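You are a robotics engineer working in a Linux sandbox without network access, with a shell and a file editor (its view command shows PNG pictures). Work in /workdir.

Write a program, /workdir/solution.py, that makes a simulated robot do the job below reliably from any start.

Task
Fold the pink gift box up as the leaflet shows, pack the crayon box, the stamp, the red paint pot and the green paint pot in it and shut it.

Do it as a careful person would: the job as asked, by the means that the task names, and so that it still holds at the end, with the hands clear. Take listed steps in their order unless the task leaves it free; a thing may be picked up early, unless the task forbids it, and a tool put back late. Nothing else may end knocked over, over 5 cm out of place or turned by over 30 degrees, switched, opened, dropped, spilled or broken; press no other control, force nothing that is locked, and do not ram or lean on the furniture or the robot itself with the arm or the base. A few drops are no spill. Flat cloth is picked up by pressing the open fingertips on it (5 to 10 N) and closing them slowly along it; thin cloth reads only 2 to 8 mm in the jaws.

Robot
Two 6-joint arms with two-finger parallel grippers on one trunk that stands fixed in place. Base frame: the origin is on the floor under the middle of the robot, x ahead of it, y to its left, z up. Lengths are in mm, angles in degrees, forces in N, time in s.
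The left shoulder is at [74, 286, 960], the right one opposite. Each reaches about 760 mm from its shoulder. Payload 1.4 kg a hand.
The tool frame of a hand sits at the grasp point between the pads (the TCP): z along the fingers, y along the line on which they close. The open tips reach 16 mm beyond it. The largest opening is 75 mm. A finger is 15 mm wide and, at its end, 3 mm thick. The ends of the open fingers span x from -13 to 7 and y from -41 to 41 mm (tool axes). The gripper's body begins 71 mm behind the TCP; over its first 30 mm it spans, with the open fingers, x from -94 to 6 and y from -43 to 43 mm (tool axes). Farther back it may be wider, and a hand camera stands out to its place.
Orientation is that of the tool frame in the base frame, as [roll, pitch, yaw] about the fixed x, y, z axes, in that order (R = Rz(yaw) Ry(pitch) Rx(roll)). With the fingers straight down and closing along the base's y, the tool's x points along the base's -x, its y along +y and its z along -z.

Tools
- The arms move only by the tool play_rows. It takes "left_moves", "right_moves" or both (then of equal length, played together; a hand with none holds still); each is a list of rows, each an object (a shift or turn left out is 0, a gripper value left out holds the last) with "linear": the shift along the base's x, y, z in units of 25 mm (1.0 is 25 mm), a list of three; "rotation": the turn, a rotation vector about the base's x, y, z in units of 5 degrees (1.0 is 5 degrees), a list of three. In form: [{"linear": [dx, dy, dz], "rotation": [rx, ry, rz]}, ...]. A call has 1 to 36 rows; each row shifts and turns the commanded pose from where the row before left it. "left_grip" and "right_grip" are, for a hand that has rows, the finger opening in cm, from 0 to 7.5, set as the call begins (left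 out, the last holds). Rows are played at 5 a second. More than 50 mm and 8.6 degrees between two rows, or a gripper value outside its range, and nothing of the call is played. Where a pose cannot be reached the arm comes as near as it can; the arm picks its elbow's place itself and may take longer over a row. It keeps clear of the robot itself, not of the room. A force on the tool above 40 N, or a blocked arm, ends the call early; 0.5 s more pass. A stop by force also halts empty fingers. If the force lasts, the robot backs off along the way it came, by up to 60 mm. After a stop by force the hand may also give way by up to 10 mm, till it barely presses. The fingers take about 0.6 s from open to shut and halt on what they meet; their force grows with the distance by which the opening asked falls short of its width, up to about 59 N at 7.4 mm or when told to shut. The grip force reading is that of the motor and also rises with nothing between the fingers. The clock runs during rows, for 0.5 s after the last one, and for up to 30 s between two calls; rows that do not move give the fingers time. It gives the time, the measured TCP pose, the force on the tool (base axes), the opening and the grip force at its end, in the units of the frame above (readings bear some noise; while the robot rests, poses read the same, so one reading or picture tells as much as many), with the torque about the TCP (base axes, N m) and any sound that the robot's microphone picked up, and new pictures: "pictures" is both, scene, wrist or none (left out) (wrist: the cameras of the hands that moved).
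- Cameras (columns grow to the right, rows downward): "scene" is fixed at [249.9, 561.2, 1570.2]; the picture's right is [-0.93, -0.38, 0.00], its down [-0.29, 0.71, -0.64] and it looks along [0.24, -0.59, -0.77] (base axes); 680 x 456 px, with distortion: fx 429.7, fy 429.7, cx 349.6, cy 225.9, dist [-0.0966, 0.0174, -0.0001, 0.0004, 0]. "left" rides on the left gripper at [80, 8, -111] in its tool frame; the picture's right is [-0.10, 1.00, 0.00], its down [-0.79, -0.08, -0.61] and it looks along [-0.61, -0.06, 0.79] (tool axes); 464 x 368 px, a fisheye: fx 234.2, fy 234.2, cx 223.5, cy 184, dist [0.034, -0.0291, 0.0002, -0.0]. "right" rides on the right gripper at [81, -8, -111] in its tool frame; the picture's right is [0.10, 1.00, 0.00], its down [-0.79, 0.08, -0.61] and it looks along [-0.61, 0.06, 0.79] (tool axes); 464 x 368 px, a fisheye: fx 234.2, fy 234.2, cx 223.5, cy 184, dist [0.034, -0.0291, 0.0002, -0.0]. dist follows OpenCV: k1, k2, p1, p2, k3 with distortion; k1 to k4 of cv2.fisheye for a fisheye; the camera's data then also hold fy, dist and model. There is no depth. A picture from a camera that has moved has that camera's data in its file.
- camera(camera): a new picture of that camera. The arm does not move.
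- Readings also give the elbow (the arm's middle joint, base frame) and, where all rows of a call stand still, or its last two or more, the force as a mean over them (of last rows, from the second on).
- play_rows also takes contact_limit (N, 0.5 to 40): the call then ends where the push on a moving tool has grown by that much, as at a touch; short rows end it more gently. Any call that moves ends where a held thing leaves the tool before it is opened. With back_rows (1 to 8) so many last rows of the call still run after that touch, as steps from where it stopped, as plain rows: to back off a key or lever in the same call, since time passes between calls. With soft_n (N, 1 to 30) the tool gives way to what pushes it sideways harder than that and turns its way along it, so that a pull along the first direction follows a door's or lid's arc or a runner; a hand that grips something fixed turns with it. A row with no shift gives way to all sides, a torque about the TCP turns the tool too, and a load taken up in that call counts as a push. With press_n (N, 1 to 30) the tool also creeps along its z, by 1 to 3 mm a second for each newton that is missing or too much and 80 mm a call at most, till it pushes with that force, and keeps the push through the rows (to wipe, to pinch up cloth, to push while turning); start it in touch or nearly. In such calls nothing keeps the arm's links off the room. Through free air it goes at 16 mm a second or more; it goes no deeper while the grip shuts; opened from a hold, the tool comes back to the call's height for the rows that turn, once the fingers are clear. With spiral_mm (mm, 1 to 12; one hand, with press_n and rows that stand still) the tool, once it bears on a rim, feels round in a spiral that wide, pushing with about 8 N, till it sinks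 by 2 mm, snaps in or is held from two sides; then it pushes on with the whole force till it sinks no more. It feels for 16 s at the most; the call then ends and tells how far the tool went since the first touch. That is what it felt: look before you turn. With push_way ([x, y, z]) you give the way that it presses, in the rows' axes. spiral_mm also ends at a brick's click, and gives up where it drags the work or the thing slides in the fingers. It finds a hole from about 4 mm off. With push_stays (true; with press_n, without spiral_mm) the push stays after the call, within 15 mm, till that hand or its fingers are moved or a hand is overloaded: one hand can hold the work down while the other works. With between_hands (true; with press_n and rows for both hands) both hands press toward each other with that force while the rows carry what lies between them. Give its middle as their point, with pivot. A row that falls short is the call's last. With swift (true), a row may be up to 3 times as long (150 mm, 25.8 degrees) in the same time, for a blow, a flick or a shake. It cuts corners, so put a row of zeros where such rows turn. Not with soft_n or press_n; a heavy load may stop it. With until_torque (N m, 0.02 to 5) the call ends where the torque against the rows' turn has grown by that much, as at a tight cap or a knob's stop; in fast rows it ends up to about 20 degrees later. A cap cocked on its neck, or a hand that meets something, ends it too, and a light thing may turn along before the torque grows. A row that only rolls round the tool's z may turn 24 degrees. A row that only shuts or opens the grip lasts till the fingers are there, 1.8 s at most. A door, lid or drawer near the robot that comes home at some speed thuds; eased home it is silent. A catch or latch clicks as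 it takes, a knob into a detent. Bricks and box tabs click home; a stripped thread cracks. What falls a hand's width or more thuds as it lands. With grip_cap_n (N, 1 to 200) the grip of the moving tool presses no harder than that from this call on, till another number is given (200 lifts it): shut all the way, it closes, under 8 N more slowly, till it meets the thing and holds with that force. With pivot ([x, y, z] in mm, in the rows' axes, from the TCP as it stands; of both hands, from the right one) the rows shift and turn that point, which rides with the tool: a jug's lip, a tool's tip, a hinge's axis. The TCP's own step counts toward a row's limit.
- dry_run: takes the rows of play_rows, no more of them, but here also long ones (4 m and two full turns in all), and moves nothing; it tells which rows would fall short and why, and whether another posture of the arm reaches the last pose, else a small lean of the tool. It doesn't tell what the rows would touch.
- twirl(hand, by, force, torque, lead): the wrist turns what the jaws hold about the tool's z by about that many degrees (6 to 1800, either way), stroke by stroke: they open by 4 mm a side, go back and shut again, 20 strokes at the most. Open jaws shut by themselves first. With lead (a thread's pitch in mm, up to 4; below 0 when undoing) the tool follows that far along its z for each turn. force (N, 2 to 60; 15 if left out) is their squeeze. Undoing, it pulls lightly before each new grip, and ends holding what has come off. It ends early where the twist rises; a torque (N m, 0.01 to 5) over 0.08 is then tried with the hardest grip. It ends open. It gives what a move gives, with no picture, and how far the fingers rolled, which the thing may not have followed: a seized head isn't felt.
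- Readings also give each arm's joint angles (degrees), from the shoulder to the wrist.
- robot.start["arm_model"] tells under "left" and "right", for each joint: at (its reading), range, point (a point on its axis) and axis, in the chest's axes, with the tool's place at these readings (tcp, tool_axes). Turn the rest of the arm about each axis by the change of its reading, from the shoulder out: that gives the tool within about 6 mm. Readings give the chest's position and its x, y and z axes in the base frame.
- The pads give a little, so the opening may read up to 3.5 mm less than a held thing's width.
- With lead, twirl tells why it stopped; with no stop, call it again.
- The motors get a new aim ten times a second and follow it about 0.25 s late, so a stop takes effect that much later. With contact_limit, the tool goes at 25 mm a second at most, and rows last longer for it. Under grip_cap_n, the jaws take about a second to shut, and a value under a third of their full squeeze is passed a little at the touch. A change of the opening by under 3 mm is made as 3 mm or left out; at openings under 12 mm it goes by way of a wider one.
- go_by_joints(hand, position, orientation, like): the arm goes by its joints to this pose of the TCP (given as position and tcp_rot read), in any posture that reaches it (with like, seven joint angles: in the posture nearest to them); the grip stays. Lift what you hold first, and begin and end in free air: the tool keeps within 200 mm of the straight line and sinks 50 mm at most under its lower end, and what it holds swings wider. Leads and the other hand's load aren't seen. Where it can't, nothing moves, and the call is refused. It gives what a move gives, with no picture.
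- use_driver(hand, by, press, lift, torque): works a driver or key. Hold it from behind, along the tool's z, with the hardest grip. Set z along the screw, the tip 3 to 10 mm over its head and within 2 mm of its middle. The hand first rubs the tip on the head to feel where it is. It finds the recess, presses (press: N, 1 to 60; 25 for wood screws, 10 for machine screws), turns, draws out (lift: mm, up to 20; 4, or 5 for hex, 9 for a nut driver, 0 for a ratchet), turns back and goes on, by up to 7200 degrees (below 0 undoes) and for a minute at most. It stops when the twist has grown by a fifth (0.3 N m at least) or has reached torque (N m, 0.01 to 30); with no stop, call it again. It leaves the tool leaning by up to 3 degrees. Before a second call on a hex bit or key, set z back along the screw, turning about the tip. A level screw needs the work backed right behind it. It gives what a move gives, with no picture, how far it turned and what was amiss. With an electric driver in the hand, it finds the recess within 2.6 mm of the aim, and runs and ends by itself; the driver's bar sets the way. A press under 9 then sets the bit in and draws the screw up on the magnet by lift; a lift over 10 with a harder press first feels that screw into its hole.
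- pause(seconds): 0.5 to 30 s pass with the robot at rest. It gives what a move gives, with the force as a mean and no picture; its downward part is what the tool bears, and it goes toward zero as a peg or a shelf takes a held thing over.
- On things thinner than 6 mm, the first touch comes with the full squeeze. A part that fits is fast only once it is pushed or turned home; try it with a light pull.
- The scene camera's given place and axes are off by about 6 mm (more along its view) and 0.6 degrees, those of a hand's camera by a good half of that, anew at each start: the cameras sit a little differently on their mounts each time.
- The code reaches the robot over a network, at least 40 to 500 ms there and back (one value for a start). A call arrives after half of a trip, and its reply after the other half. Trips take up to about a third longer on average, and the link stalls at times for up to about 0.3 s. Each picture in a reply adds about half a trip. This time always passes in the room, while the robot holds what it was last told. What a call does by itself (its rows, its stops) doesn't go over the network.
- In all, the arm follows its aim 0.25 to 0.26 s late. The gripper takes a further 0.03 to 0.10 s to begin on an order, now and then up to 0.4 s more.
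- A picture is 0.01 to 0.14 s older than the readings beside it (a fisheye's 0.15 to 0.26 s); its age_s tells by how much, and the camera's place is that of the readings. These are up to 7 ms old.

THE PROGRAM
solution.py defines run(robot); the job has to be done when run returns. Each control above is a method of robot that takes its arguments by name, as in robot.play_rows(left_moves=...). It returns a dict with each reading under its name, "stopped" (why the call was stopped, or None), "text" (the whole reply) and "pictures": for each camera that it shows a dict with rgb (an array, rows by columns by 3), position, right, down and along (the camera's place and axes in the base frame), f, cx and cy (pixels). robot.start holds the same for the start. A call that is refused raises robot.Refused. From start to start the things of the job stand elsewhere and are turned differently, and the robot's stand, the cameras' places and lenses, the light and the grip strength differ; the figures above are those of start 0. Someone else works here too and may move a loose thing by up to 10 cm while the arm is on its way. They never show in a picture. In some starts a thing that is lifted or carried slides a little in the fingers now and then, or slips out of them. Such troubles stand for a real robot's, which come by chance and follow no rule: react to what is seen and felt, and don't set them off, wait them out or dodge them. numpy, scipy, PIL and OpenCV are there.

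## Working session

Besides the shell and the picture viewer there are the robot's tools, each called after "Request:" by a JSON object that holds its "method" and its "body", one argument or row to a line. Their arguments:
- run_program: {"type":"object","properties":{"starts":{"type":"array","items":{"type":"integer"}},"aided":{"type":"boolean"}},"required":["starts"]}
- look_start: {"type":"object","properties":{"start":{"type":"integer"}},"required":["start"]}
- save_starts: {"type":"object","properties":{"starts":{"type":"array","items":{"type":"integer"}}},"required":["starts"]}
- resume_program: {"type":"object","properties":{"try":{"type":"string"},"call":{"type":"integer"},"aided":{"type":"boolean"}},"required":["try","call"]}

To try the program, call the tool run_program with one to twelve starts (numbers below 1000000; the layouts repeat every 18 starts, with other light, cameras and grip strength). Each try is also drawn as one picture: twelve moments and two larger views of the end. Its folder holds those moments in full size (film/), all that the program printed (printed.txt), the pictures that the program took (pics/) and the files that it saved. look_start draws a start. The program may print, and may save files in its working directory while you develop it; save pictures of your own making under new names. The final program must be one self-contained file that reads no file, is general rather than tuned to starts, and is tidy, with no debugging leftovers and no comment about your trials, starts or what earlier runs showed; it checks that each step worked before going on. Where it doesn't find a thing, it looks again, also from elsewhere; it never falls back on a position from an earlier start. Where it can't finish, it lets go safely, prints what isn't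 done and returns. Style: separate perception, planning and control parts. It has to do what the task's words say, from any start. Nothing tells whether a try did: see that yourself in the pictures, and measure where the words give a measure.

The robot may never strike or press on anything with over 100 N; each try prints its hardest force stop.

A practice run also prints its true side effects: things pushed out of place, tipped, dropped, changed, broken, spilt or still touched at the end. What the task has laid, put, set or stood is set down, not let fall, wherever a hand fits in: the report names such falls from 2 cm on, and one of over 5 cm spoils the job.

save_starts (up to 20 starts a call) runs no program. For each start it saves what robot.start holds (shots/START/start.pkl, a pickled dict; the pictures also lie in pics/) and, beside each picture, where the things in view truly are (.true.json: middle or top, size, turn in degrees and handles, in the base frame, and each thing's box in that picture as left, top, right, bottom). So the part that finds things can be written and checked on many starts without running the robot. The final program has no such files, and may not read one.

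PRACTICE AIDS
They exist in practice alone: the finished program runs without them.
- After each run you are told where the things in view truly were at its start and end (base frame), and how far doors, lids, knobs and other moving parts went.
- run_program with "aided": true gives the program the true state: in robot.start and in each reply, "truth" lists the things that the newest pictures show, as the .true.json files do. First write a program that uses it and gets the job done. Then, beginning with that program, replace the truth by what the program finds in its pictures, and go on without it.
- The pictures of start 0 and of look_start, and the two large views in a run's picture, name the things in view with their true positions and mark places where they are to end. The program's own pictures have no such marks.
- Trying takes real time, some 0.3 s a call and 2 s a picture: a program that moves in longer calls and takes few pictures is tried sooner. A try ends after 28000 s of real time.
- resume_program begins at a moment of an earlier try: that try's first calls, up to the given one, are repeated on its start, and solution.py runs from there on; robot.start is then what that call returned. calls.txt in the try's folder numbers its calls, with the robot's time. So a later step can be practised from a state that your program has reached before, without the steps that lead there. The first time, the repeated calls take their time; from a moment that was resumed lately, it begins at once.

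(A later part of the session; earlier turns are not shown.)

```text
truly, parts that move: pink gift box right back ear turns from 90 (shut) to 0 (open) degrees: 0 at the start, -15.3 to 0.1 on the way, -1.3 at the end; pink gift box right side turns from 90 (shut) to 0 (open) degrees: 0 at the start, 0 to 141.3 on the way, 81.2 at the end; pink gift box right lid wing turns from 90 (shut) to 0 (open) degrees: 0 at the start, 0 to 166.8 on the way, 85.5 at the end; pink gift box back wall turns from 90 (shut) to 0 (open) degrees: -0 at the start, -0.1 to 1.7 on the way, 0 at the end; pink gift box right front ear turns from 90 (shut) to 0 (open) degrees: -0 at the start, -15.3 to 0.1 on the way, -1.3 at the end; pink gift box lid turns from 90 (shut) to 0 (open) degrees: 0 at the start, -0.1 to 0.2 on the way, -0.1 at the end; pink gift box front wall turns from 90 (shut) to 0 (open) degrees: -0 at the start, -0 to 0.8 on the way, 0.1 at the end; pink gift box lid flap turns from 90 (shut) to 0 (open) degrees: 0 at the start, 0 to 0.1 on the way, 0.1 at the end
!! variant 1 [ 393.  248. -333.]
TROUBLE the side+ does not stay up
calls 243 t 344.7 real 671 cpu 9

start 4: the program ran to its end; ended at 454 s after 302 calls; force stops 0; side effects: gift box is still touched; picture: runs/074_start4/film.png
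truly, at the start (base frame, mm): pink gift box middle [477.0, 191.0, 741.0], turned -156.0 degrees; crayon box middle [548.0, -262.0, 757.0], turned -86.0 degrees; pink gift box inside top [478.0, 189.0, 743.0], turned -156.0 degrees; stamp middle [384.0, -265.0, 758.0], turned -95.0 degrees; red paint pot middle [466.0, -226.0, 763.0], turned -109.0 degrees; green paint pot middle [467.0, -302.0, 763.0], turned -69.0 degrees; pink gift box right side middle [377.0, 146.0, 741.0], turned to 0.0 degrees (shut 90.0, open 0.0); pink gift box right back ear middle [418.0, 56.0, 741.0], turned to 0.0 degrees (shut 90.0, open 0.0); pink gift box right front ear middle [336.0, 238.0, 741.0], turned to -0.0 degrees (shut 90.0, open 0.0); pink gift box right lid wing middle [468.0, -29.0, 741.0], turned to 0.0 degrees (shut 90.0, open 0.0); pink gift box back wall middle [518.0, 100.0, 741.0], turned to -0.0 degrees (shut 90.0, open 0.0); pink gift box front wall middle [436.0, 281.0, 741.0], turned to -0.0 degrees (shut 90.0, open 0.0); pink gift box wall top middle [425.0, 305.0, 741.0], turned to -0.0 degrees (shut 90.0, open 0.0); pink gift box inner wall middle [415.0, 328.0, 741.0], turned to 0.0 degrees (shut 90.0, open 0.0); pink gift box lid middle [557.0, 15.0, 741.0], turned to 0.0 degrees (shut 90.0, open 0.0); goods board middle [464.0, -264.0, 744.0], turned -89.0 degrees
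truly, at the end (base frame, mm): pink gift box middle [364.0, 127.0, 741.0], turned -1.0 degrees; crayon box middle [548.0, -262.0, 757.0], turned -86.0 degrees; pink gift box inside top [364.0, 128.0, 743.0], turned -1.0 degrees; stamp middle [384.0, -265.0, 758.0], turned -95.0 degrees; red paint pot middle [466.0, -226.0, 763.0], turned -109.0 degrees; green paint pot middle [467.0, -302.0, 763.0], turned -69.0 degrees; pink gift box back wall middle [366.0, 226.0, 741.0], turned to 0.0 degrees (shut 90.0, open 0.0); pink gift box right front ear middle [424.0, 51.0, 768.0], turned to 87.9 degrees (shut 90.0, open 0.0); pink gift box left side middle [275.0, 129.0, 764.0], turned to 81.7 degrees (shut 90.0, open 0.0); pink gift box right side middle [454.0, 125.0, 764.0], turned to 81.3 degrees (shut 90.0, open 0.0); pink gift box left back ear middle [276.0, 227.0, 764.0], turned to -1.2 degrees (shut 90.0, open 0.0); pink gift box right back ear middle [457.0, 223.0, 764.0], turned to -0.6 degrees (shut 90.0, open 0.0); pink gift box wall top middle [362.0, 1.0, 742.0], turned to 4.3 degrees (shut 90.0, open 0.0); pink gift box front wall middle [362.0, 27.0, 741.0], turned to -0.0 degrees (shut 90.0, open 0.0); pink gift box inner wall middle [361.0, -24.0, 743.0], turned to -0.5 degrees (shut 90.0, open 0.0); pink gift box lid middle [369.0, 320.0, 741.0], turned to -0.0 degrees (shut 90.0, open 0.0)
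truly, parts that move: pink gift box right side turns from 90 (shut) to 0 (open) degrees: 0 at the start, 0 to 141.2 on the way, 81.3 at the end; pink gift box right back ear turns from 90 (shut) to 0 (open) degrees: 0 at the start, -13.8 to 0.1 on the way, -0.6 at the end; pink gift box right front ear turns from 90 (shut) to 0 (open) degrees: -0 at the start, -13.8 to 158.4 on the way, 87.9 at the end; pink gift box right lid wing turns from 90 (shut) to 0 (open) degrees: 0 at the start, 0 to 167.4 on the way, 85.7 at the end; pink gift box back wall turns from 90 (shut) to 0 (open) degrees: -0 at the start, -0.1 to 0.7 on the way, 0 at the end; pink gift box front wall turns from 90 (shut) to 0 (open) degrees: -0 at the start, -0 to 0.1 on the way, -0 at the end; pink gift box wall top turns from 90 (shut) to 0 (open) degrees: -0 at the start, -0 to 4.3 on the way, 4.3 at the end; pink gift box inner wall turns from 90 (shut) to 0 (open) degrees: 0 at the start, -0.5 to 0 on the way, -0.5 at the end
!! variant 1 [ 477.  191. -336.]
TROUBLE the front ear- does not stay in
calls 302 t 454.0 real 848 cpu 12

start 7: the program ran to its end; ended at 628 s after 399 calls; force stops 0; side effects: gift box is still touched; gift box roll is still touched; picture: runs/074_start7/film.png
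truly, at the start (base frame, mm): pink gift box middle [362.0, 237.0, 741.0], turned 167.0 degrees; crayon box middle [486.0, -213.0, 757.0], turned -86.0 degrees; pink gift box inside top [361.0, 236.0, 743.0], turned 167.0 degrees; stamp middle [321.0, -215.0, 758.0], turned -95.0 degrees; red paint pot middle [403.0, -176.0, 763.0], turned -109.0 degrees; green paint pot middle [404.0, -252.0, 763.0], turned -69.0 degrees; pink gift box back wall middle [340.0, 141.0, 741.0], turned to -0.0 degrees (shut 90.0, open 0.0); pink gift box lid middle [318.0, 49.0, 741.0], turned to 0.0 degrees (shut 90.0, open 0.0); pink gift box right back ear middle [234.0, 166.0, 741.0], turned to 0.0 degrees (shut 90.0, open 0.0); pink gift box right lid wing middle [221.0, 68.0, 741.0], turned to 0.0 degrees (shut 90.0, open 0.0); pink gift box left back ear middle [446.0, 117.0, 741.0], turned to 0.0 degrees (shut 90.0, open 0.0); pink gift box right side middle [255.0, 262.0, 741.0], turned to 0.0 degrees (shut 90.0, open 0.0); pink gift box left lid wing middle [414.0, 24.0, 741.0], turned to 0.0 degrees (shut 90.0, open 0.0); pink gift box lid flap middle [298.0, -38.0, 741.0], turned to 0.0 degrees (shut 90.0, open 0.0); pink gift box left side middle [468.0, 213.0, 741.0], turned to 0.0 degrees (shut 90.0, open 0.0); goods board middle [401.0, -214.0, 744.0], turned -89.0 degrees
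truly, at the end (base frame, mm): pink gift box middle [367.0, 63.0, 741.0], turned 2.0 degrees; crayon box middle [486.0, -213.0, 757.0], turned -86.0 degrees; pink gift box inside top [367.0, 65.0, 743.0], turned 2.0 degrees; pink gift box inner wall middle [369.0, -6.0, 765.0], turned to 90.3 degrees (shut 90.0, open 0.0); pink gift box front wall middle [369.0, -14.0, 764.0], turned to 89.3 degrees (shut 90.0, open 0.0); pink gift box wall top middle [369.0, -10.0, 787.0], turned to 88.8 degrees (shut 90.0, open 0.0); pink gift box left front ear middle [310.0, -12.0, 764.0], turned to 89.6 degrees (shut 90.0, open 0.0); pink gift box left side middle [280.0, 61.0, 764.0], turned to 89.1 degrees (shut 90.0, open 0.0); pink gift box right side middle [453.0, 66.0, 764.0], turned to 90.0 degrees (shut 90.0, open 0.0); pink gift box right back ear middle [426.0, 139.0, 764.0], turned to 88.4 degrees (shut 90.0, open 0.0); pink gift box right lid wing middle [444.0, 262.0, 759.0], turned to 87.0 degrees (shut 90.0, open 0.0); pink gift box back wall middle [364.0, 162.0, 741.0], turned to 0.0 degrees (shut 90.0, open 0.0); pink gift box left back ear middle [277.0, 159.0, 764.0], turned to 0.1 degrees (shut 90.0, open 0.0); pink gift box lid middle [361.0, 256.0, 741.0], turned to -0.0 degrees (shut 90.0, open 0.0); pink gift box left lid wing middle [278.0, 257.0, 759.0], turned to 87.3 degrees (shut 90.0, open 0.0); pink gift box lid flap middle [359.0, 342.0, 753.0], turned to 40.0 degrees (shut 90.0, open 0.0)
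truly, parts that move: pink gift box back wall turns from 90 (shut) to 0 (open) degrees: -0 at the start, -0.1 to 0.3 on the way, 0 at the end; pink gift box lid turns from 90 (shut) to 0 (open) degrees: 0 at the start, 0 to 0.1 on the way, -0 at the end; pink gift box right back ear turns from 90 (shut) to 0 (open) degrees: 0 at the start, -9.4 to 159.6 on the way, 88.4 at the end; pink gift box right lid wing turns from 90 (shut) to 0 (open) degrees: 0 at the start, 0 to 168.7 on the way, 87 at the end; pink gift box left back ear turns from 90 (shut) to 0 (open) degrees: 0 at the start, -11.7 to 0.5 on the way, 0.1 at the end; pink gift box right side turns from 90 (shut) to 0 (open) degrees: 0 at the start, 0 to 139.1 on the way, 90 at the end; pink gift box left lid wing turns from 90 (shut) to 0 (open) degrees: 0 at the start, 0 to 169.5 on the way, 87.3 at the end; pink gift box lid flap turns from 90 (shut) to 0 (open) degrees: 0 at the start, 0 to 82.3 on the way, 40 at the end
!! variant 0 [362. 237. -13.]
TROUBLE the back ear- does not stay in
calls 399 t 627.0 real 1182 cpu 15

start 9: the program ran to its end; ended at 273 s after 221 calls; force stops 1, the hardest at 40 N; side effects: none; picture: runs/074_start9/film.png
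truly, at the start (base frame, mm): pink gift box middle [484.0, 127.0, 741.0], turned 172.0 degrees; crayon box middle [339.0, -297.0, 757.0], turned 91.0 degrees; pink gift box inside top [484.0, 125.0, 743.0], turned 172.0 degrees; stamp middle [504.0, -302.0, 758.0], turned 82.0 degrees; red paint pot middle [420.0, -338.0, 763.0], turned 68.0 degrees; green paint pot middle [423.0, -262.0, 763.0], turned 108.0 degrees; pink gift box right back ear middle [362.0, 45.0, 741.0], turned to 0.0 degrees (shut 90.0, open 0.0); pink gift box right side middle [376.0, 142.0, 741.0], turned to 0.0 degrees (shut 90.0, open 0.0); goods board middle [424.0, -300.0, 744.0], turned 88.0 degrees; pink gift box right lid wing middle [358.0, -53.0, 741.0], turned to 0.0 degrees (shut 90.0, open 0.0); pink gift box lid flap middle [443.0, -153.0, 741.0], turned to 0.0 degrees (shut 90.0, open 0.0); pink gift box back wall middle [470.0, 29.0, 741.0], turned to -0.0 degrees (shut 90.0, open 0.0); pink gift box right front ear middle [391.0, 243.0, 741.0], turned to -0.0 degrees (shut 90.0, open 0.0); pink gift box lid middle [456.0, -64.0, 741.0], turned to 0.0 degrees (shut 90.0, open 0.0); pink gift box front wall middle [498.0, 225.0, 741.0], turned to -0.0 degrees (shut 90.0, open 0.0); pink gift box left lid wing middle [554.0, -81.0, 741.0], turned to 0.0 degrees (shut 90.0, open 0.0)
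truly, at the end (base frame, mm): pink gift box middle [410.0, 384.0, 742.0], turned 178.0 degrees; crayon box middle [339.0, -297.0, 757.0], turned 91.0 degrees; pink gift box inside top [410.0, 382.0, 743.0], turned 178.0 degrees; stamp middle [504.0, -302.0, 758.0], turned 82.0 degrees; red paint pot middle [420.0, -338.0, 763.0], turned 68.0 degrees; green paint pot middle [423.0, -262.0, 763.0], turned 108.0 degrees; pink gift box right lid wing middle [304.0, 192.0, 742.0], turned to 0.1 degrees (shut 90.0, open 0.0); pink gift box lid middle [403.0, 191.0, 741.0], turned to 0.0 degrees (shut 90.0, open 0.0); pink gift box right back ear middle [316.0, 289.0, 764.0], turned to -0.3 degrees (shut 90.0, open 0.0); pink gift box lid flap middle [400.0, 101.0, 742.0], turned to 0.3 degrees (shut 90.0, open 0.0); pink gift box back wall middle [407.0, 285.0, 742.0], turned to -0.0 degrees (shut 90.0, open 0.0); pink gift box left lid wing middle [502.0, 184.0, 742.0], turned to 0.1 degrees (shut 90.0, open 0.0); pink gift box right side middle [320.0, 387.0, 764.0], turned to 79.9 degrees (shut 90.0, open 0.0); pink gift box left back ear middle [515.0, 282.0, 742.0], turned to 0.1 degrees (shut 90.0, open 0.0); goods board middle [424.0, -300.0, 744.0], turned 88.0 degrees; pink gift box left side middle [519.0, 380.0, 742.0], turned to 0.0 degrees (shut 90.0, open 0.0)
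truly, parts that move: pink gift box right back ear turns from 90 (shut) to 0 (open) degrees: 0 at the start, -7.8 to 0 on the way, -0.3 at the end; pink gift box right side turns from 90 (shut) to 0 (open) degrees: 0 at the start, 0 to 138.2 on the way, 79.9 at the end; pink gift box right lid wing turns from 90 (shut) to 0 (open) degrees: 0 at the start, -0.3 to 0.4 on the way, 0.1 at the end; pink gift box lid flap turns from 90 (shut) to 0 (open) degrees: 0 at the start, 0 to 0.3 on the way, 0.3 at the end; pink gift box back wall turns from 90 (shut) to 0 (open) degrees: -0 at the start, -0.3 to -0 on the way, -0 at the end; pink gift box right front ear turns from 90 (shut) to 0 (open) degrees: -0 at the start, -7.8 to -0 on the way, -0.3 at the end; pink gift box lid turns from 90 (shut) to 0 (open) degrees: 0 at the start, 0 to 0.2 on the way, 0 at the end; pink gift box front wall turns from 90 (shut) to 0 (open) degrees: -0 at the start, -0 to 0.2 on the way, 0.2 at the end
!! variant 0 [484. 127.  -8.]
TROUBLE the wing- does not stay up
calls 221 t 272.7 real 546 cpu 10

start 10: the program ran to its end; ended at 284 s after 210 calls; force stops 1, the hardest at 40 N; side effects: none; picture: runs/074_start10/film.png
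truly, at the start (base frame, mm): pink gift box middle [440.0, 271.0, 741.0], turned -161.0 degrees; crayon box middle [512.0, -181.0, 757.0], turned -102.0 degrees; pink gift box inside top [440.0, 269.0, 743.0], turned -161.0 degrees; stamp middle [353.0, -140.0, 758.0], turned -111.0 degrees; red paint pot middle [443.0, -124.0, 763.0], turned -125.0 degrees; green paint pot middle [423.0, -197.0, 763.0], turned -85.0 degrees; pink gift box right back ear middle [368.0, 143.0, 741.0], turned to 0.0 degrees (shut 90.0, open 0.0); pink gift box right side middle [336.0, 236.0, 741.0], turned to 0.0 degrees (shut 90.0, open 0.0); pink gift box right lid wing middle [408.0, 54.0, 741.0], turned to 0.0 degrees (shut 90.0, open 0.0); pink gift box right front ear middle [304.0, 333.0, 741.0], turned to -0.0 degrees (shut 90.0, open 0.0); pink gift box back wall middle [471.0, 177.0, 741.0], turned to -0.0 degrees (shut 90.0, open 0.0); goods board middle [430.0, -160.0, 744.0], turned -105.0 degrees; pink gift box lid middle [501.0, 88.0, 741.0], turned to 0.0 degrees (shut 90.0, open 0.0); pink gift box front wall middle [408.0, 365.0, 741.0], turned to -0.0 degrees (shut 90.0, open 0.0); pink gift box wall top middle [400.0, 390.0, 741.0], turned to -0.0 degrees (shut 90.0, open 0.0); pink gift box inner wall middle [392.0, 414.0, 741.0], turned to 0.0 degrees (shut 90.0, open 0.0)
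truly, at the end (base frame, mm): pink gift box middle [400.0, 386.0, 742.0], turned 179.0 degrees; crayon box middle [512.0, -181.0, 757.0], turned -102.0 degrees; pink gift box inside top [400.0, 384.0, 743.0], turned 179.0 degrees; stamp middle [353.0, -140.0, 758.0], turned -111.0 degrees; red paint pot middle [443.0, -124.0, 763.0], turned -125.0 degrees; green paint pot middle [423.0, -197.0, 763.0], turned -85.0 degrees; pink gift box right lid wing middle [296.0, 192.0, 744.0], turned to 10.0 degrees (shut 90.0, open 0.0); pink gift box lid middle [395.0, 193.0, 741.0], turned to 0.0 degrees (shut 90.0, open 0.0); pink gift box right back ear middle [305.0, 290.0, 763.0], turned to -10.0 degrees (shut 90.0, open 0.0); pink gift box lid flap middle [393.0, 103.0, 742.0], turned to 0.1 degrees (shut 90.0, open 0.0); pink gift box back wall middle [398.0, 287.0, 742.0], turned to -0.0 degrees (shut 90.0, open 0.0); pink gift box left lid wing middle [494.0, 187.0, 742.0], turned to 0.0 degrees (shut 90.0, open 0.0); pink gift box right side middle [312.0, 388.0, 764.0], turned to 84.5 degrees (shut 90.0, open 0.0); pink gift box left back ear middle [507.0, 284.0, 742.0], turned to 0.1 degrees (shut 90.0, open 0.0); pink gift box left side middle [509.0, 383.0, 742.0], turned to 0.0 degrees (shut 90.0, open 0.0); goods board middle [430.0, -160.0, 744.0], turned -105.0 degrees
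truly, parts that move: pink gift box right back ear turns from 90 (shut) to 0 (open) degrees: 0 at the start, -28 to 0 on the way, -10 at the end; pink gift box right side turns from 90 (shut) to 0 (open) degrees: 0 at the start, 0 to 146.9 on the way, 84.5 at the end; pink gift box right lid wing turns from 90 (shut) to 0 (open) degrees: 0 at the start, -0.4 to 48.7 on the way, 10 at the end; pink gift box right front ear turns from 90 (shut) to 0 (open) degrees: -0 at the start, -28 to -0 on the way, -9.9 at the end; pink gift box back wall turns from 90 (shut) to 0 (open) degrees: -0 at the start, -0.1 to 0.1 on the way, -0 at the end; pink gift box lid turns from 90 (shut) to 0 (open) degrees: 0 at the start, -0.1 to 0.1 on the way, 0 at the end; pink gift box front wall turns from 90 (shut) to 0 (open) degrees: -0 at the start, -0 to 0.1 on the way, 0 at the end; pink gift box wall top turns from 90 (shut) to 0 (open) degrees: -0 at the start, -0 to -0 on the way, 0 at the end
!! variant 0 [ 440.  271. -341.]
TROUBLE the wing- does not stay up
calls 210 t 283.3 real 542 cpu 10

start 11: the program ran to its end; ended at 565 s after 347 calls; force stops 0; side effects: gift box is still touched; gift box left side is still touched; picture: runs/074_start11/film.png
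truly, at the start (base frame, mm): pink gift box middle [401.0, 124.0, 741.0], turned -179.0 degrees; crayon box middle [475.0, -313.0, 757.0], turned -88.0 degrees; pink gift box inside top [402.0, 122.0, 743.0], turned -179.0 degrees; stamp middle [310.0, -309.0, 758.0], turned -97.0 degrees; red paint pot middle [394.0, -273.0, 763.0], turned -111.0 degrees; green paint pot middle [392.0, -349.0, 763.0], turned -71.0 degrees; pink gift box right back ear middle [295.0, 23.0, 741.0], turned to 0.0 degrees (shut 90.0, open 0.0); pink gift box right side middle [292.0, 122.0, 741.0], turned to 0.0 degrees (shut 90.0, open 0.0); goods board middle [390.0, -311.0, 744.0], turned -91.0 degrees; pink gift box right lid wing middle [307.0, -74.0, 741.0], turned to 0.0 degrees (shut 90.0, open 0.0); pink gift box back wall middle [404.0, 25.0, 741.0], turned to -0.0 degrees (shut 90.0, open 0.0); pink gift box lid flap middle [408.0, -158.0, 741.0], turned to 0.0 degrees (shut 90.0, open 0.0); pink gift box lid middle [406.0, -69.0, 741.0], turned to 0.0 degrees (shut 90.0, open 0.0); pink gift box right front ear middle [290.0, 223.0, 741.0], turned to -0.0 degrees (shut 90.0, open 0.0); pink gift box front wall middle [399.0, 223.0, 741.0], turned to -0.0 degrees (shut 90.0, open 0.0); pink gift box wall top middle [398.0, 249.0, 741.0], turned to -0.0 degrees (shut 90.0, open 0.0)
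truly, at the end (base frame, mm): pink gift box middle [371.0, 138.0, 741.0], turned -1.0 degrees; crayon box middle [475.0, -313.0, 757.0], turned -88.0 degrees; pink gift box inside top [371.0, 140.0, 743.0], turned -1.0 degrees; stamp middle [310.0, -309.0, 758.0], turned -97.0 degrees; red paint pot middle [394.0, -273.0, 763.0], turned -111.0 degrees; green paint pot middle [392.0, -349.0, 763.0], turned -71.0 degrees; pink gift box left side middle [283.0, 139.0, 764.0], turned to 87.9 degrees (shut 90.0, open 0.0); pink gift box left back ear middle [284.0, 237.0, 764.0], turned to -0.3 degrees (shut 90.0, open 0.0); pink gift box inner wall middle [370.0, 27.0, 800.0], turned to 15.2 degrees (shut 90.0, open 0.0); pink gift box back wall middle [372.0, 237.0, 741.0], turned to 0.0 degrees (shut 90.0, open 0.0); pink gift box wall top middle [370.0, 27.0, 775.0], turned to 34.2 degrees (shut 90.0, open 0.0); pink gift box front wall middle [370.0, 44.0, 757.0], turned to 41.7 degrees (shut 90.0, open 0.0); pink gift box left front ear middle [311.0, 62.0, 765.0], turned to 84.1 degrees (shut 90.0, open 0.0); pink gift box right front ear middle [433.0, 61.0, 769.0], turned to 83.3 degrees (shut 90.0, open 0.0); pink gift box left lid wing middle [290.0, 335.0, 759.0], turned to 87.8 degrees (shut 90.0, open 0.0); pink gift box right side middle [462.0, 137.0, 764.0], turned to 79.1 degrees (shut 90.0, open 0.0)
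truly, parts that move: pink gift box right back ear turns from 90 (shut) to 0 (open) degrees: 0 at the start, -8.2 to 0 on the way, -0.3 at the end; pink gift box right side turns from 90 (shut) to 0 (open) degrees: 0 at the start, 0 to 138 on the way, 79.1 at the end; pink gift box right lid wing turns from 90 (shut) to 0 (open) degrees: 0 at the start, 0 to 170 on the way, 88.1 at the end; pink gift box back wall turns from 90 (shut) to 0 (open) degrees: -0 at the start, -0.2 to 0.3 on the way, 0 at the end; pink gift box lid flap turns from 90 (shut) to 0 (open) degrees: 0 at the start, 0 to 94.5 on the way, 46.1 at the end; pink gift box lid turns from 90 (shut) to 0 (open) degrees: 0 at the start, 0 to 0.1 on the way, -0 at the end; pink gift box right front ear turns from 90 (shut) to 0 (open) degrees: -0 at the start, -8.2 to 162.1 on the way, 83.3 at the end; pink gift box front wall turns from 90 (shut) to 0 (open) degrees: -0 at the start, -0 to 90.7 on the way, 41.7 at the end
!! variant 1 [ 401.  124. -359.]
TROUBLE the front wall could not be rolled over
calls 347 t 564.6 real 1098 cpu 14

start 12: the program ran to its end; ended at 332 s after 224 calls; force stops 1, the hardest at 40 N; side effects: none; picture: runs/074_start12/film.png
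truly, at the start (base frame, mm): pink gift box middle [440.0, 128.0, 741.0], turned 146.0 degrees; crayon box middle [571.0, -225.0, 757.0], turned -87.0 degrees; pink gift box inside top [439.0, 127.0, 743.0], turned 146.0 degrees; stamp middle [406.0, -225.0, 758.0], turned -96.0 degrees; red paint pot middle [489.0, -187.0, 763.0], turned -110.0 degrees; green paint pot middle [489.0, -263.0, 763.0], turned -70.0 degrees; pink gift box right lid wing middle [248.0, 21.0, 741.0], turned to 0.0 degrees (shut 90.0, open 0.0); pink gift box right back ear middle [294.0, 107.0, 741.0], turned to 0.0 degrees (shut 90.0, open 0.0); pink gift box lid middle [332.0, -32.0, 741.0], turned to -0.0 degrees (shut 90.0, open 0.0); pink gift box back wall middle [384.0, 46.0, 741.0], turned to -0.0 degrees (shut 90.0, open 0.0); pink gift box right side middle [349.0, 189.0, 741.0], turned to 0.0 degrees (shut 90.0, open 0.0); pink gift box lid flap middle [282.0, -106.0, 741.0], turned to 0.0 degrees (shut 90.0, open 0.0); goods board middle [486.0, -225.0, 744.0], turned -90.0 degrees; pink gift box left lid wing middle [412.0, -90.0, 741.0], turned to 0.0 degrees (shut 90.0, open 0.0); pink gift box left back ear middle [475.0, -15.0, 741.0], turned to 0.0 degrees (shut 90.0, open 0.0); pink gift box right front ear middle [406.0, 273.0, 741.0], turned to -0.0 degrees (shut 90.0, open 0.0)
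truly, at the end (base frame, mm): pink gift box middle [451.0, 212.0, 742.0], turned 0.0 degrees; crayon box middle [587.0, -234.0, 757.0], turned -86.0 degrees; pink gift box inside top [451.0, 214.0, 743.0], turned 0.0 degrees; stamp middle [422.0, -236.0, 758.0], turned -95.0 degrees; red paint pot middle [505.0, -197.0, 763.0], turned -109.0 degrees; green paint pot middle [506.0, -273.0, 763.0], turned -69.0 degrees; pink gift box left side middle [344.0, 212.0, 751.0], turned to 24.7 degrees (shut 90.0, open 0.0); pink gift box left front ear middle [344.0, 110.0, 751.0], turned to 0.7 degrees (shut 90.0, open 0.0); pink gift box left back ear middle [343.0, 310.0, 751.0], turned to 0.8 degrees (shut 90.0, open 0.0); pink gift box front wall middle [451.0, 113.0, 742.0], turned to 0.6 degrees (shut 90.0, open 0.0); pink gift box back wall middle [450.0, 311.0, 742.0], turned to 0.0 degrees (shut 90.0, open 0.0); pink gift box wall top middle [451.0, 87.0, 742.0], turned to 0.0 degrees (shut 90.0, open 0.0); pink gift box inner wall middle [451.0, 62.0, 742.0], turned to 0.0 degrees (shut 90.0, open 0.0); pink gift box right side middle [541.0, 213.0, 764.0], turned to 79.5 degrees (shut 90.0, open 0.0); pink gift box left lid wing middle [351.0, 408.0, 742.0], turned to 1.2 degrees (shut 90.0, open 0.0); pink gift box right front ear middle [542.0, 111.0, 764.0], turned to -0.2 degrees (shut 90.0, open 0.0)
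truly, parts that move: pink gift box right lid wing turns from 90 (shut) to 0 (open) degrees: 0 at the start, 0 to 169.2 on the way, 85.2 at the end; pink gift box right back ear turns from 90 (shut) to 0 (open) degrees: 0 at the start, -10.8 to 0.5 on the way, -0.2 at the end; pink gift box lid turns from 90 (shut) to 0 (open) degrees: -0 at the start, -0.1 to 0.1 on the way, 0 at the end; pink gift box back wall turns from 90 (shut) to 0 (open) degrees: -0 at the start, -0.2 to 2.4 on the way, 0 at the end; pink gift box right side turns from 90 (shut) to 0 (open) degrees: 0 at the start, 0 to 139.2 on the way, 79.5 at the end; pink gift box lid flap turns from 90 (shut) to 0 (open) degrees: 0 at the start, 0 to 0.1 on the way, 0.1 at the end; pink gift box left lid wing turns from 90 (shut) to 0 (open) degrees: 0 at the start, 0 to 1.2 on the way, 1.2 at the end; pink gift box left back ear turns from 90 (shut) to 0 (open) degrees: 0 at the start, 0 to 0.8 on the way, 0.8 at the end
!! variant 0 [440. 128. -34.]
TROUBLE the side+ does not stay up
calls 224 t 331.6 real 636 cpu 10

start 14: the program ran to its end; ended at 589 s after 374 calls; force stops 0; side effects: gift box is still touched; gift box roll is still touched; picture: runs/074_start14/film.png
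truly, at the start (base frame, mm): pink gift box middle [497.0, 198.0, 741.0], turned -160.0 degrees; crayon box middle [599.0, -242.0, 757.0], turned -93.0 degrees; pink gift box inside top [498.0, 196.0, 743.0], turned -160.0 degrees; stamp middle [435.0, -224.0, 758.0], turned -102.0 degrees; red paint pot middle [521.0, -195.0, 763.0], turned -116.0 degrees; green paint pot middle [513.0, -271.0, 763.0], turned -76.0 degrees; pink gift box right back ear middle [428.0, 68.0, 741.0], turned to 0.0 degrees (shut 90.0, open 0.0); pink gift box right side middle [394.0, 161.0, 741.0], turned to 0.0 degrees (shut 90.0, open 0.0); pink gift box right lid wing middle [470.0, -20.0, 741.0], turned to 0.0 degrees (shut 90.0, open 0.0); pink gift box right front ear middle [360.0, 257.0, 741.0], turned to -0.0 degrees (shut 90.0, open 0.0); pink gift box back wall middle [530.0, 104.0, 741.0], turned to -0.0 degrees (shut 90.0, open 0.0); pink gift box lid middle [562.0, 16.0, 741.0], turned to 0.0 degrees (shut 90.0, open 0.0); pink gift box front wall middle [464.0, 291.0, 741.0], turned to -0.0 degrees (shut 90.0, open 0.0); pink gift box wall top middle [455.0, 316.0, 741.0], turned to -0.0 degrees (shut 90.0, open 0.0); pink gift box inner wall middle [446.0, 340.0, 741.0], turned to 0.0 degrees (shut 90.0, open 0.0); pink gift box lid flap middle [592.0, -68.0, 741.0], turned to 0.0 degrees (shut 90.0, open 0.0)
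truly, at the end (base frame, mm): pink gift box middle [363.0, 58.0, 741.0], turned 0.0 degrees; crayon box middle [599.0, -242.0, 757.0], turned -93.0 degrees; pink gift box inside top [363.0, 59.0, 743.0], turned 0.0 degrees; red paint pot middle [521.0, -195.0, 763.0], turned -116.0 degrees; pink gift box inner wall middle [363.0, -12.0, 765.0], turned to 90.4 degrees (shut 90.0, open 0.0); pink gift box front wall middle [363.0, -19.0, 764.0], turned to 89.3 degrees (shut 90.0, open 0.0); pink gift box wall top middle [363.0, -16.0, 787.0], turned to 88.7 degrees (shut 90.0, open 0.0); pink gift box left front ear middle [305.0, -16.0, 764.0], turned to 89.6 degrees (shut 90.0, open 0.0); pink gift box right side middle [449.0, 57.0, 764.0], turned to 90.8 degrees (shut 90.0, open 0.0); pink gift box right back ear middle [424.0, 131.0, 764.0], turned to 89.7 degrees (shut 90.0, open 0.0); pink gift box left side middle [276.0, 58.0, 764.0], turned to 89.1 degrees (shut 90.0, open 0.0); pink gift box back wall middle [364.0, 157.0, 741.0], turned to 0.0 degrees (shut 90.0, open 0.0); pink gift box right lid wing middle [447.0, 254.0, 759.0], turned to 86.3 degrees (shut 90.0, open 0.0); pink gift box left back ear middle [277.0, 157.0, 764.0], turned to 0.3 degrees (shut 90.0, open 0.0); pink gift box lid middle [364.0, 251.0, 741.0], turned to -0.0 degrees (shut 90.0, open 0.0); pink gift box left lid wing middle [281.0, 254.0, 759.0], turned to 85.7 degrees (shut 90.0, open 0.0)
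truly, parts that move: pink gift box right back ear turns from 90 (shut) to 0 (open) degrees: 0 at the start, -11.9 to 159.8 on the way, 89.7 at the end; pink gift box right side turns from 90 (shut) to 0 (open) degrees: 0 at the start, 0 to 140 on the way, 90.8 at the end; pink gift box right lid wing turns from 90 (shut) to 0 (open) degrees: 0 at the start, 0 to 167.6 on the way, 86.3 at the end; pink gift box right front ear turns from 90 (shut) to 0 (open) degrees: -0 at the start, -12 to 159 on the way, 89.6 at the end; pink gift box back wall turns from 90 (shut) to 0 (open) degrees: -0 at the start, -0.1 to 1.5 on the way, 0 at the end; pink gift box lid turns from 90 (shut) to 0 (open) degrees: 0 at the start, 0 to 0.1 on the way, -0 at the end; pink gift box front wall turns from 90 (shut) to 0 (open) degrees: -0 at the start, -6.4 to 90.7 on the way, 89.3 at the end; pink gift box wall top turns from 90 (shut) to 0 (open) degrees: -0 at the start, -0 to 98 on the way, 88.7 at the end
!! variant 1 [ 497.  198. -340.]
TROUBLE the back ear- does not stay in
calls 374 t 588.6 real 1105 cpu 16

start 15: the program ran to its end; ended at 457 s after 284 calls; force stops 0; side effects: gift box is still touched; picture: runs/074_start15/film.png
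truly, at the start (base frame, mm): pink gift box middle [438.0, 107.0, 741.0], turned 158.0 degrees; crayon box middle [620.0, -289.0, 757.0], turned -82.0 degrees; pink gift box inside top [437.0, 105.0, 743.0], turned 158.0 degrees; stamp middle [455.0, -305.0, 758.0], turned -91.0 degrees; red paint pot middle [534.0, -259.0, 763.0], turned -105.0 degrees; green paint pot middle [542.0, -335.0, 763.0], turned -65.0 degrees; pink gift box right back ear middle [300.0, 56.0, 741.0], turned to 0.0 degrees (shut 90.0, open 0.0); pink gift box right lid wing middle [273.0, -39.0, 741.0], turned to 0.0 degrees (shut 90.0, open 0.0); pink gift box right side middle [336.0, 147.0, 741.0], turned to 0.0 degrees (shut 90.0, open 0.0); pink gift box back wall middle [401.0, 15.0, 741.0], turned to -0.0 degrees (shut 90.0, open 0.0); pink gift box lid middle [366.0, -73.0, 741.0], turned to -0.0 degrees (shut 90.0, open 0.0); pink gift box lid flap middle [333.0, -156.0, 741.0], turned to 0.0 degrees (shut 90.0, open 0.0); pink gift box right front ear middle [374.0, 242.0, 741.0], turned to -0.0 degrees (shut 90.0, open 0.0); pink gift box left lid wing middle [457.0, -112.0, 741.0], turned to 0.0 degrees (shut 90.0, open 0.0); pink gift box left back ear middle [502.0, -25.0, 741.0], turned to 0.0 degrees (shut 90.0, open 0.0); pink gift box front wall middle [474.0, 199.0, 741.0], turned to -0.0 degrees (shut 90.0, open 0.0)
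truly, at the end (base frame, mm): pink gift box middle [352.0, 141.0, 741.0], turned 0.0 degrees; crayon box middle [620.0, -289.0, 757.0], turned -82.0 degrees; pink gift box inside top [352.0, 143.0, 743.0], turned 0.0 degrees; stamp middle [455.0, -305.0, 758.0], turned -91.0 degrees; red paint pot middle [534.0, -259.0, 763.0], turned -105.0 degrees; green paint pot middle [542.0, -335.0, 763.0], turned -65.0 degrees; pink gift box back wall middle [352.0, 241.0, 741.0], turned to 0.0 degrees (shut 90.0, open 0.0); pink gift box right front ear middle [414.0, 68.0, 768.0], turned to 89.0 degrees (shut 90.0, open 0.0); pink gift box left side middle [263.0, 141.0, 764.0], turned to 81.4 degrees (shut 90.0, open 0.0); pink gift box right side middle [442.0, 142.0, 764.0], turned to 81.3 degrees (shut 90.0, open 0.0); pink gift box left back ear middle [262.0, 240.0, 764.0], turned to 0.1 degrees (shut 90.0, open 0.0); pink gift box right back ear middle [442.0, 240.0, 764.0], turned to 0.2 degrees (shut 90.0, open 0.0); pink gift box front wall middle [353.0, 42.0, 741.0], turned to -0.0 degrees (shut 90.0, open 0.0); pink gift box wall top middle [353.0, 16.0, 742.0], turned to 0.5 degrees (shut 90.0, open 0.0); pink gift box inner wall middle [353.0, -9.0, 744.0], turned to 5.9 degrees (shut 90.0, open 0.0); pink gift box lid middle [352.0, 335.0, 741.0], turned to -0.0 degrees (shut 90.0, open 0.0)
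truly, parts that move: pink gift box right back ear turns from 90 (shut) to 0 (open) degrees: 0 at the start, -11.7 to 0.2 on the way, 0.2 at the end; pink gift box right lid wing turns from 90 (shut) to 0 (open) degrees: 0 at the start, 0 to 166.8 on the way, 87.7 at the end; pink gift box right side turns from 90 (shut) to 0 (open) degrees: 0 at the start, 0 to 139.7 on the way, 81.3 at the end; pink gift box back wall turns from 90 (shut) to 0 (open) degrees: -0 at the start, -0.2 to 0.2 on the way, 0 at the end; pink gift box lid turns from 90 (shut) to 0 (open) degrees: -0 at the start, -0.1 to 0.1 on the way, -0 at the end; pink gift box lid flap turns from 90 (shut) to 0 (open) degrees: 0 at the start, 0 to 92.8 on the way, 45.4 at the end; pink gift box right front ear turns from 90 (shut) to 0 (open) degrees: -0 at the start, -11.8 to 161.6 on the way, 89 at the end; pink gift box left lid wing turns from 90 (shut) to 0 (open) degrees: 0 at the start, 0 to 167.7 on the way, 88.3 at the end
!! variant 0 [438. 107. -22.]
TROUBLE the front ear- does not stay in
calls 284 t 456.6 real 856 cpu 12

start 17: the program ran to its end; ended at 507 s after 291 calls; force stops 0; side effects: gift box is still touched; picture: runs/074_start17/film.png
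truly, at the start (base frame, mm): pink gift box middle [356.0, 318.0, 741.0], turned 180.0 degrees; crayon box middle [461.0, -144.0, 757.0], turned -88.0 degrees; pink gift box inside top [356.0, 317.0, 743.0], turned 180.0 degrees; stamp middle [296.0, -142.0, 758.0], turned -97.0 degrees; red paint pot middle [379.0, -105.0, 763.0], turned -111.0 degrees; green paint pot middle [378.0, -181.0, 763.0], turned -71.0 degrees; pink gift box back wall middle [356.0, 219.0, 741.0], turned to -0.0 degrees (shut 90.0, open 0.0); pink gift box lid middle [356.0, 125.0, 741.0], turned to 0.0 degrees (shut 90.0, open 0.0); goods board middle [376.0, -143.0, 744.0], turned -91.0 degrees; pink gift box right back ear middle [247.0, 220.0, 741.0], turned to 0.0 degrees (shut 90.0, open 0.0); pink gift box right lid wing middle [257.0, 122.0, 741.0], turned to 0.0 degrees (shut 90.0, open 0.0); pink gift box lid flap middle [356.0, 36.0, 741.0], turned to 0.0 degrees (shut 90.0, open 0.0); pink gift box left back ear middle [465.0, 220.0, 741.0], turned to 0.0 degrees (shut 90.0, open 0.0); pink gift box left lid wing middle [455.0, 122.0, 741.0], turned to 0.0 degrees (shut 90.0, open 0.0); pink gift box right side middle [247.0, 318.0, 741.0], turned to 0.0 degrees (shut 90.0, open 0.0); pink gift box left side middle [466.0, 318.0, 741.0], turned to 0.0 degrees (shut 90.0, open 0.0)
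truly, at the end (base frame, mm): pink gift box middle [356.0, 137.0, 741.0], turned 0.0 degrees; crayon box middle [461.0, -144.0, 757.0], turned -88.0 degrees; pink gift box inside top [356.0, 138.0, 743.0], turned 0.0 degrees; stamp middle [296.0, -142.0, 758.0], turned -97.0 degrees; red paint pot middle [379.0, -105.0, 763.0], turned -111.0 degrees; green paint pot middle [378.0, -181.0, 763.0], turned -71.0 degrees; pink gift box back wall middle [356.0, 236.0, 741.0], turned to 0.0 degrees (shut 90.0, open 0.0); pink gift box right front ear middle [416.0, 63.0, 767.0], turned to 90.2 degrees (shut 90.0, open 0.0); pink gift box left side middle [266.0, 137.0, 764.0], turned to 82.7 degrees (shut 90.0, open 0.0); pink gift box right side middle [445.0, 136.0, 764.0], turned to 82.8 degrees (shut 90.0, open 0.0); pink gift box left back ear middle [265.0, 236.0, 763.0], turned to -4.2 degrees (shut 90.0, open 0.0); pink gift box right back ear middle [447.0, 235.0, 764.0], turned to -2.9 degrees (shut 90.0, open 0.0); pink gift box wall top middle [355.0, 11.0, 742.0], turned to 0.4 degrees (shut 90.0, open 0.0); pink gift box front wall middle [355.0, 37.0, 741.0], turned to -0.0 degrees (shut 90.0, open 0.0); pink gift box inner wall middle [355.0, -14.0, 744.0], turned to 7.1 degrees (shut 90.0, open 0.0); pink gift box lid middle [357.0, 330.0, 741.0], turned to -0.0 degrees (shut 90.0, open 0.0)
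truly, parts that move: pink gift box back wall turns from 90 (shut) to 0 (open) degrees: -0 at the start, -0.1 to 0.2 on the way, 0 at the end; pink gift box lid turns from 90 (shut) to 0 (open) degrees: 0 at the start, 0 to 0.1 on the way, -0 at the end; pink gift box right back ear turns from 90 (shut) to 0 (open) degrees: 0 at the start, -16.7 to 1 on the way, -2.9 at the end; pink gift box right lid wing turns from 90 (shut) to 0 (open) degrees: 0 at the start, 0 to 167.9 on the way, 87.6 at the end; pink gift box lid flap turns from 90 (shut) to 0 (open) degrees: 0 at the start, 0 to 85.6 on the way, 41.7 at the end; pink gift box left back ear turns from 90 (shut) to 0 (open) degrees: 0 at the start, -17.9 to 0.2 on the way, -4.2 at the end; pink gift box left lid wing turns from 90 (shut) to 0 (open) degrees: 0 at the start, 0 to 168.9 on the way, 86.7 at the end; pink gift box right side turns from 90 (shut) to 0 (open) degrees: 0 at the start, 0 to 141.9 on the way, 82.8 at the end
!! variant 0 [356. 318.   0.]
TROUBLE the front ear- does not stay in
calls 291 t 505.7 real 907 cpu 12
```

```bash
cd /workdir; for s in 2 15; do echo "#### $s"; cut -c1-130 runs/074_start$s/log.txt | tail -n +8 | grep -v '^==' | head -60; done
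```

```text
#### 2
 TRUE6 find_box [ 439.  268. -332.] z 741.0 
 see7 t22 l ok 112/122 [ 7.5 -1.  -0.5] 
 see8 t32 l ok 92/102 [ 8.6  0.1 -0.3] s- 15/16 
 see9 t42 l ok 86/99 [ 8.2 -0.1 -0.2] s- 28/27 
 see10 t52 l ok 82/95 [ 8.9  0.1 -1.1] s- 41/41 
 see11 t67 l ok 86/100 [ 9.  0. -1.] s- 72/71 
 see12 t84 l ok 85/97 [ 8.4  1.  -0. ] s- 80/79 
 see13 t103 l ok 85/97 [ 7.8 -0.3 -0.2] s- 83/82 
 see14 t105 l ok 143/158 [ 7.9 -0.1 -0.2] 
 see15 t115 l ok 148/168 [ 8.1  2.  -0.4] 
 see16 t118 l ok 87/90 [ 7.2  1.8 -0.2] 
 see17 t128 l ok 72/75 [ 8.3  1.  -0.3] w- 24/21 
 see18 t139 l ok 73/76 [ 9.2 -0.2 -0.7] w- 46/44 
 see19 t155 l ok 75/79 [10.3  0.1 -0.2] w- 89/87 
 see20 t162 l ok 123/129 [ 8.3  0.4 -0.3] 
 see21 t175 l ok 162/179 [ 7.9 -0.4 -0.9] 
 see22 t178 l ok 76/79 [ 8.6 -0.7 -0.3] 
 see23 t188 l ok 72/76 [ 8.9  0.9 -0.1] s+ 1/15 
 see24 t189 l ok 69/78 [ 8.4  0.3 -0.1] s+ 2/15 
 see25 t199 l ok 74/78 [ 9.3 -0.4 -0.3] s+ 28/24 
 see26 t209 l ok 77/79 [ 9.4 -0.3  0.4] s+ 41/40 
 see27 t223 l ok 77/79 [ 9.3 -0.4 -0.4] s+ 69/68 
 see28 t241 l ok 80/83 [10.2  0.  -0.3] s+ 78/78 
 see29 t258 l ok 82/84 [10.9 -0.4 -0.5] s+ 82/82 
 see30 t264 l ok 71/74 [ 9.3  0.1 -0.2] 
 see31 t275 l ok 65/68 [ 8.5 -0.2 -0. ] w+ 24/23 
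 see32 t291 l ok 78/81 [10.3  0.7  0.4] w+ 88/86 
 see33 t294 l ok 102/106 [7.7 0.6 0.1] 
 see34 t305 l ok 108/122 [8.  1.3 0.3] flap 23/22 
 see35 t317 l ok 115/128 [8.1 2.  0.3] flap 52/50 
 see36 t321 l ok 117/120 [9.5 0.7 0. ] 
 see37 t331 l ok 115/118 [ 9.2 -0.6  0.6] 
 TRUE38 fold_sides_and_wings [ 350.  134. -181.] z 742.0 s-=82 s+=82 fe+=-1 be-=-2 be+=-1 w+=86
 see39 t339 r ok 182/192 [6.1 0.3 0.4] 
 see40 t343 r ok 207/215 [ 7.  -0.4  0.4] 
 see41 t347 r ok 124/126 [7.2 0.2 0.5] 
 see42 t351 r ok 180/187 [ 7.1 -0.4  0.6] 
 see43 t356 l ok 95/98 [ 7.4 -1.   0.8] 
 see44 t366 l ok 90/92 [ 7.3 -1.7  0.7] top 7/1 inner 0/6 
 see45 t370 l ok 199/206 [8.  1.5 1.1] 
 see46 t377 r ok 163/187 [ 8.  -0.3  0.6] top 7/1 inner 0/6 
 see47 t388 r ok 154/168 [ 8.  -0.6  0.3] top 7/1 inner 0/6 fe- 2/83 
 see48 t390 r ok 153/186 [ 8.7 -1.7  0.2] top 7/1 inner 0/6 fe- 2/83 
 see49 t402 r ok 151/165 [ 7.1 -0.2  0.4] top 7/1 inner 0/6 fe- 1/86 
 see50 t404 r ok 155/186 [ 8.2 -1.6  0.3] top 7/1 inner 0/6 fe- 1/86 
 see51 t416 r ok 155/167 [ 7.9 -1.1  0.2] top 7/0 inner 0/6 fe- 1/88 
TROUBLE the front ear- does not stay in
calls 280 t 416.0 real 808 cpu 12
#### 15
 TRUE6 find_box [438. 107. -22.] z 741.0 
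 see7 t23 l ok 91/104 [ 6.1 -2.3 -0.5] 
 see8 t34 l ok 76/88 [ 7.8 -1.7 -0.2] s- 10/15 
 see9 t45 l ok 74/89 [ 6.6 -2.6 -1. ] s- 28/26 
 see10 t56 l ok 77/91 [ 8.3 -2.  -0.8] s- 40/39 
 see11 t71 l ok 79/92 [ 6.7 -2.  -0.7] s- 71/70 
 see12 t91 l ok 80/93 [ 6.6 -2.  -0.7] s- 80/79 
 see13 t112 l ok 77/90 [ 7.  -2.  -0.6] s- 82/81 
 see14 t113 l ok 118/135 [ 6.6 -1.6 -0.7] 
 see15 t125 l ok 136/152 [ 6.2 -3.1 -0.9] 
 see16 t128 l ok 80/86 [ 7.6 -2.1 -0.6] 
 see17 t139 l ok 70/75 [ 8.  -3.  -0.7] w- 22/21 
 see18 t150 l ok 72/75 [ 8.5 -3.1  0. ] w- 43/41 
 see19 t167 l ok 72/75 [ 8.4 -0.9 -0.1] w- 90/88 
 see20 t174 l ok 141/150 [ 4.7 -2.7  0.2] 
 see21 t188 l ok 166/175 [10.5 -3.2 -0.5] 
 see22 t191 l ok 77/81 [ 7.7 -4.2 -0.5] 
 see23 t201 l ok 73/76 [ 7.7 -4.3 -0.4] s+ 16/15 
 see24 t212 l ok 73/76 [ 8.4 -4.3 -0.6] s+ 26/26 
 see25 t223 l ok 76/78 [ 7.9 -4.3  0.3] s+ 38/38 
 see26 t238 l ok 76/78 [ 9.5 -5.2 -0. ] s+ 70/70 
 see27 t258 l ok 72/76 [ 9.  -4.4  0. ] s+ 80/79 
 see28 t278 l ok 74/77 [ 9.2 -4.3 -0.1] s+ 82/81 
 see29 t284 l ok 79/82 [ 7.7 -2.5  0.5] 
 see30 t295 l ok 65/68 [ 7.4 -3.7  0.6] w+ 24/22 
 see31 t306 l ok 65/68 [ 7.9 -2.9 -0.2] w+ 47/46 
 see32 t324 l ok 69/72 [ 8.7 -3.9  0.3] w+ 91/88 
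 see33 t328 l ok 121/128 [ 7.3 -3.  -0.2] 
 see34 t339 l ok 115/130 [ 7.8 -2.5 -0. ] flap 22/22 
 see35 t350 l ok 113/126 [ 7.6 -1.5  0. ] flap 47/46 
 see36 t354 l ok 113/120 [ 7.7 -3.  -0.3] 
 see37 t365 l ok 96/104 [ 7.7 -3.9  0.1] 
 TRUE38 fold_sides_and_wings [ 352.  142. -180.] z 742.0 s-=81 s+=82 w+=88
 see39 t374 r ok 168/181 [11.1 -2.3  0.5] 
 see40 t378 r ok 197/209 [12.8  0.1  0.5] 
 see41 t382 r ok 100/105 [13.6  0.5  0.6] 
 see42 t386 r ok 161/180 [13.1  0.3  0.5] 
 see43 t392 l ok 96/99 [13.   0.8  0.8] 
 see44 t403 l ok 84/86 [13.  -0.3  0.6] top 5/0 inner 0/6 
 see45 t406 l ok 190/199 [12.3  0.2  0.6] 
 see46 t413 r ok 124/157 [14.  -0.3  0.4] top 7/0 inner 0/6 
 see47 t426 r ok 131/151 [14.3 -0.9  0.3] top 6/0 inner 0/6 fe- 3/81 
 see48 t428 r ok 112/144 [15.3 -0.9  0.2] top 6/0 inner 0/6 fe- 3/81 
 see49 t442 r ok 130/154 [14.8 -0.9  0.2] top 6/0 inner 0/6 fe- 3/86 
 see50 t444 r ok 131/160 [14.   0.4  0.4] top 6/0 inner 0/6 fe- 3/86 
 see51 t457 r ok 130/155 [13.8  0.   0.3] top 6/0 inner 0/6 fe- 3/89 
TROUBLE the front ear- does not stay in
calls 284 t 456.6 real 856 cpu 12
```

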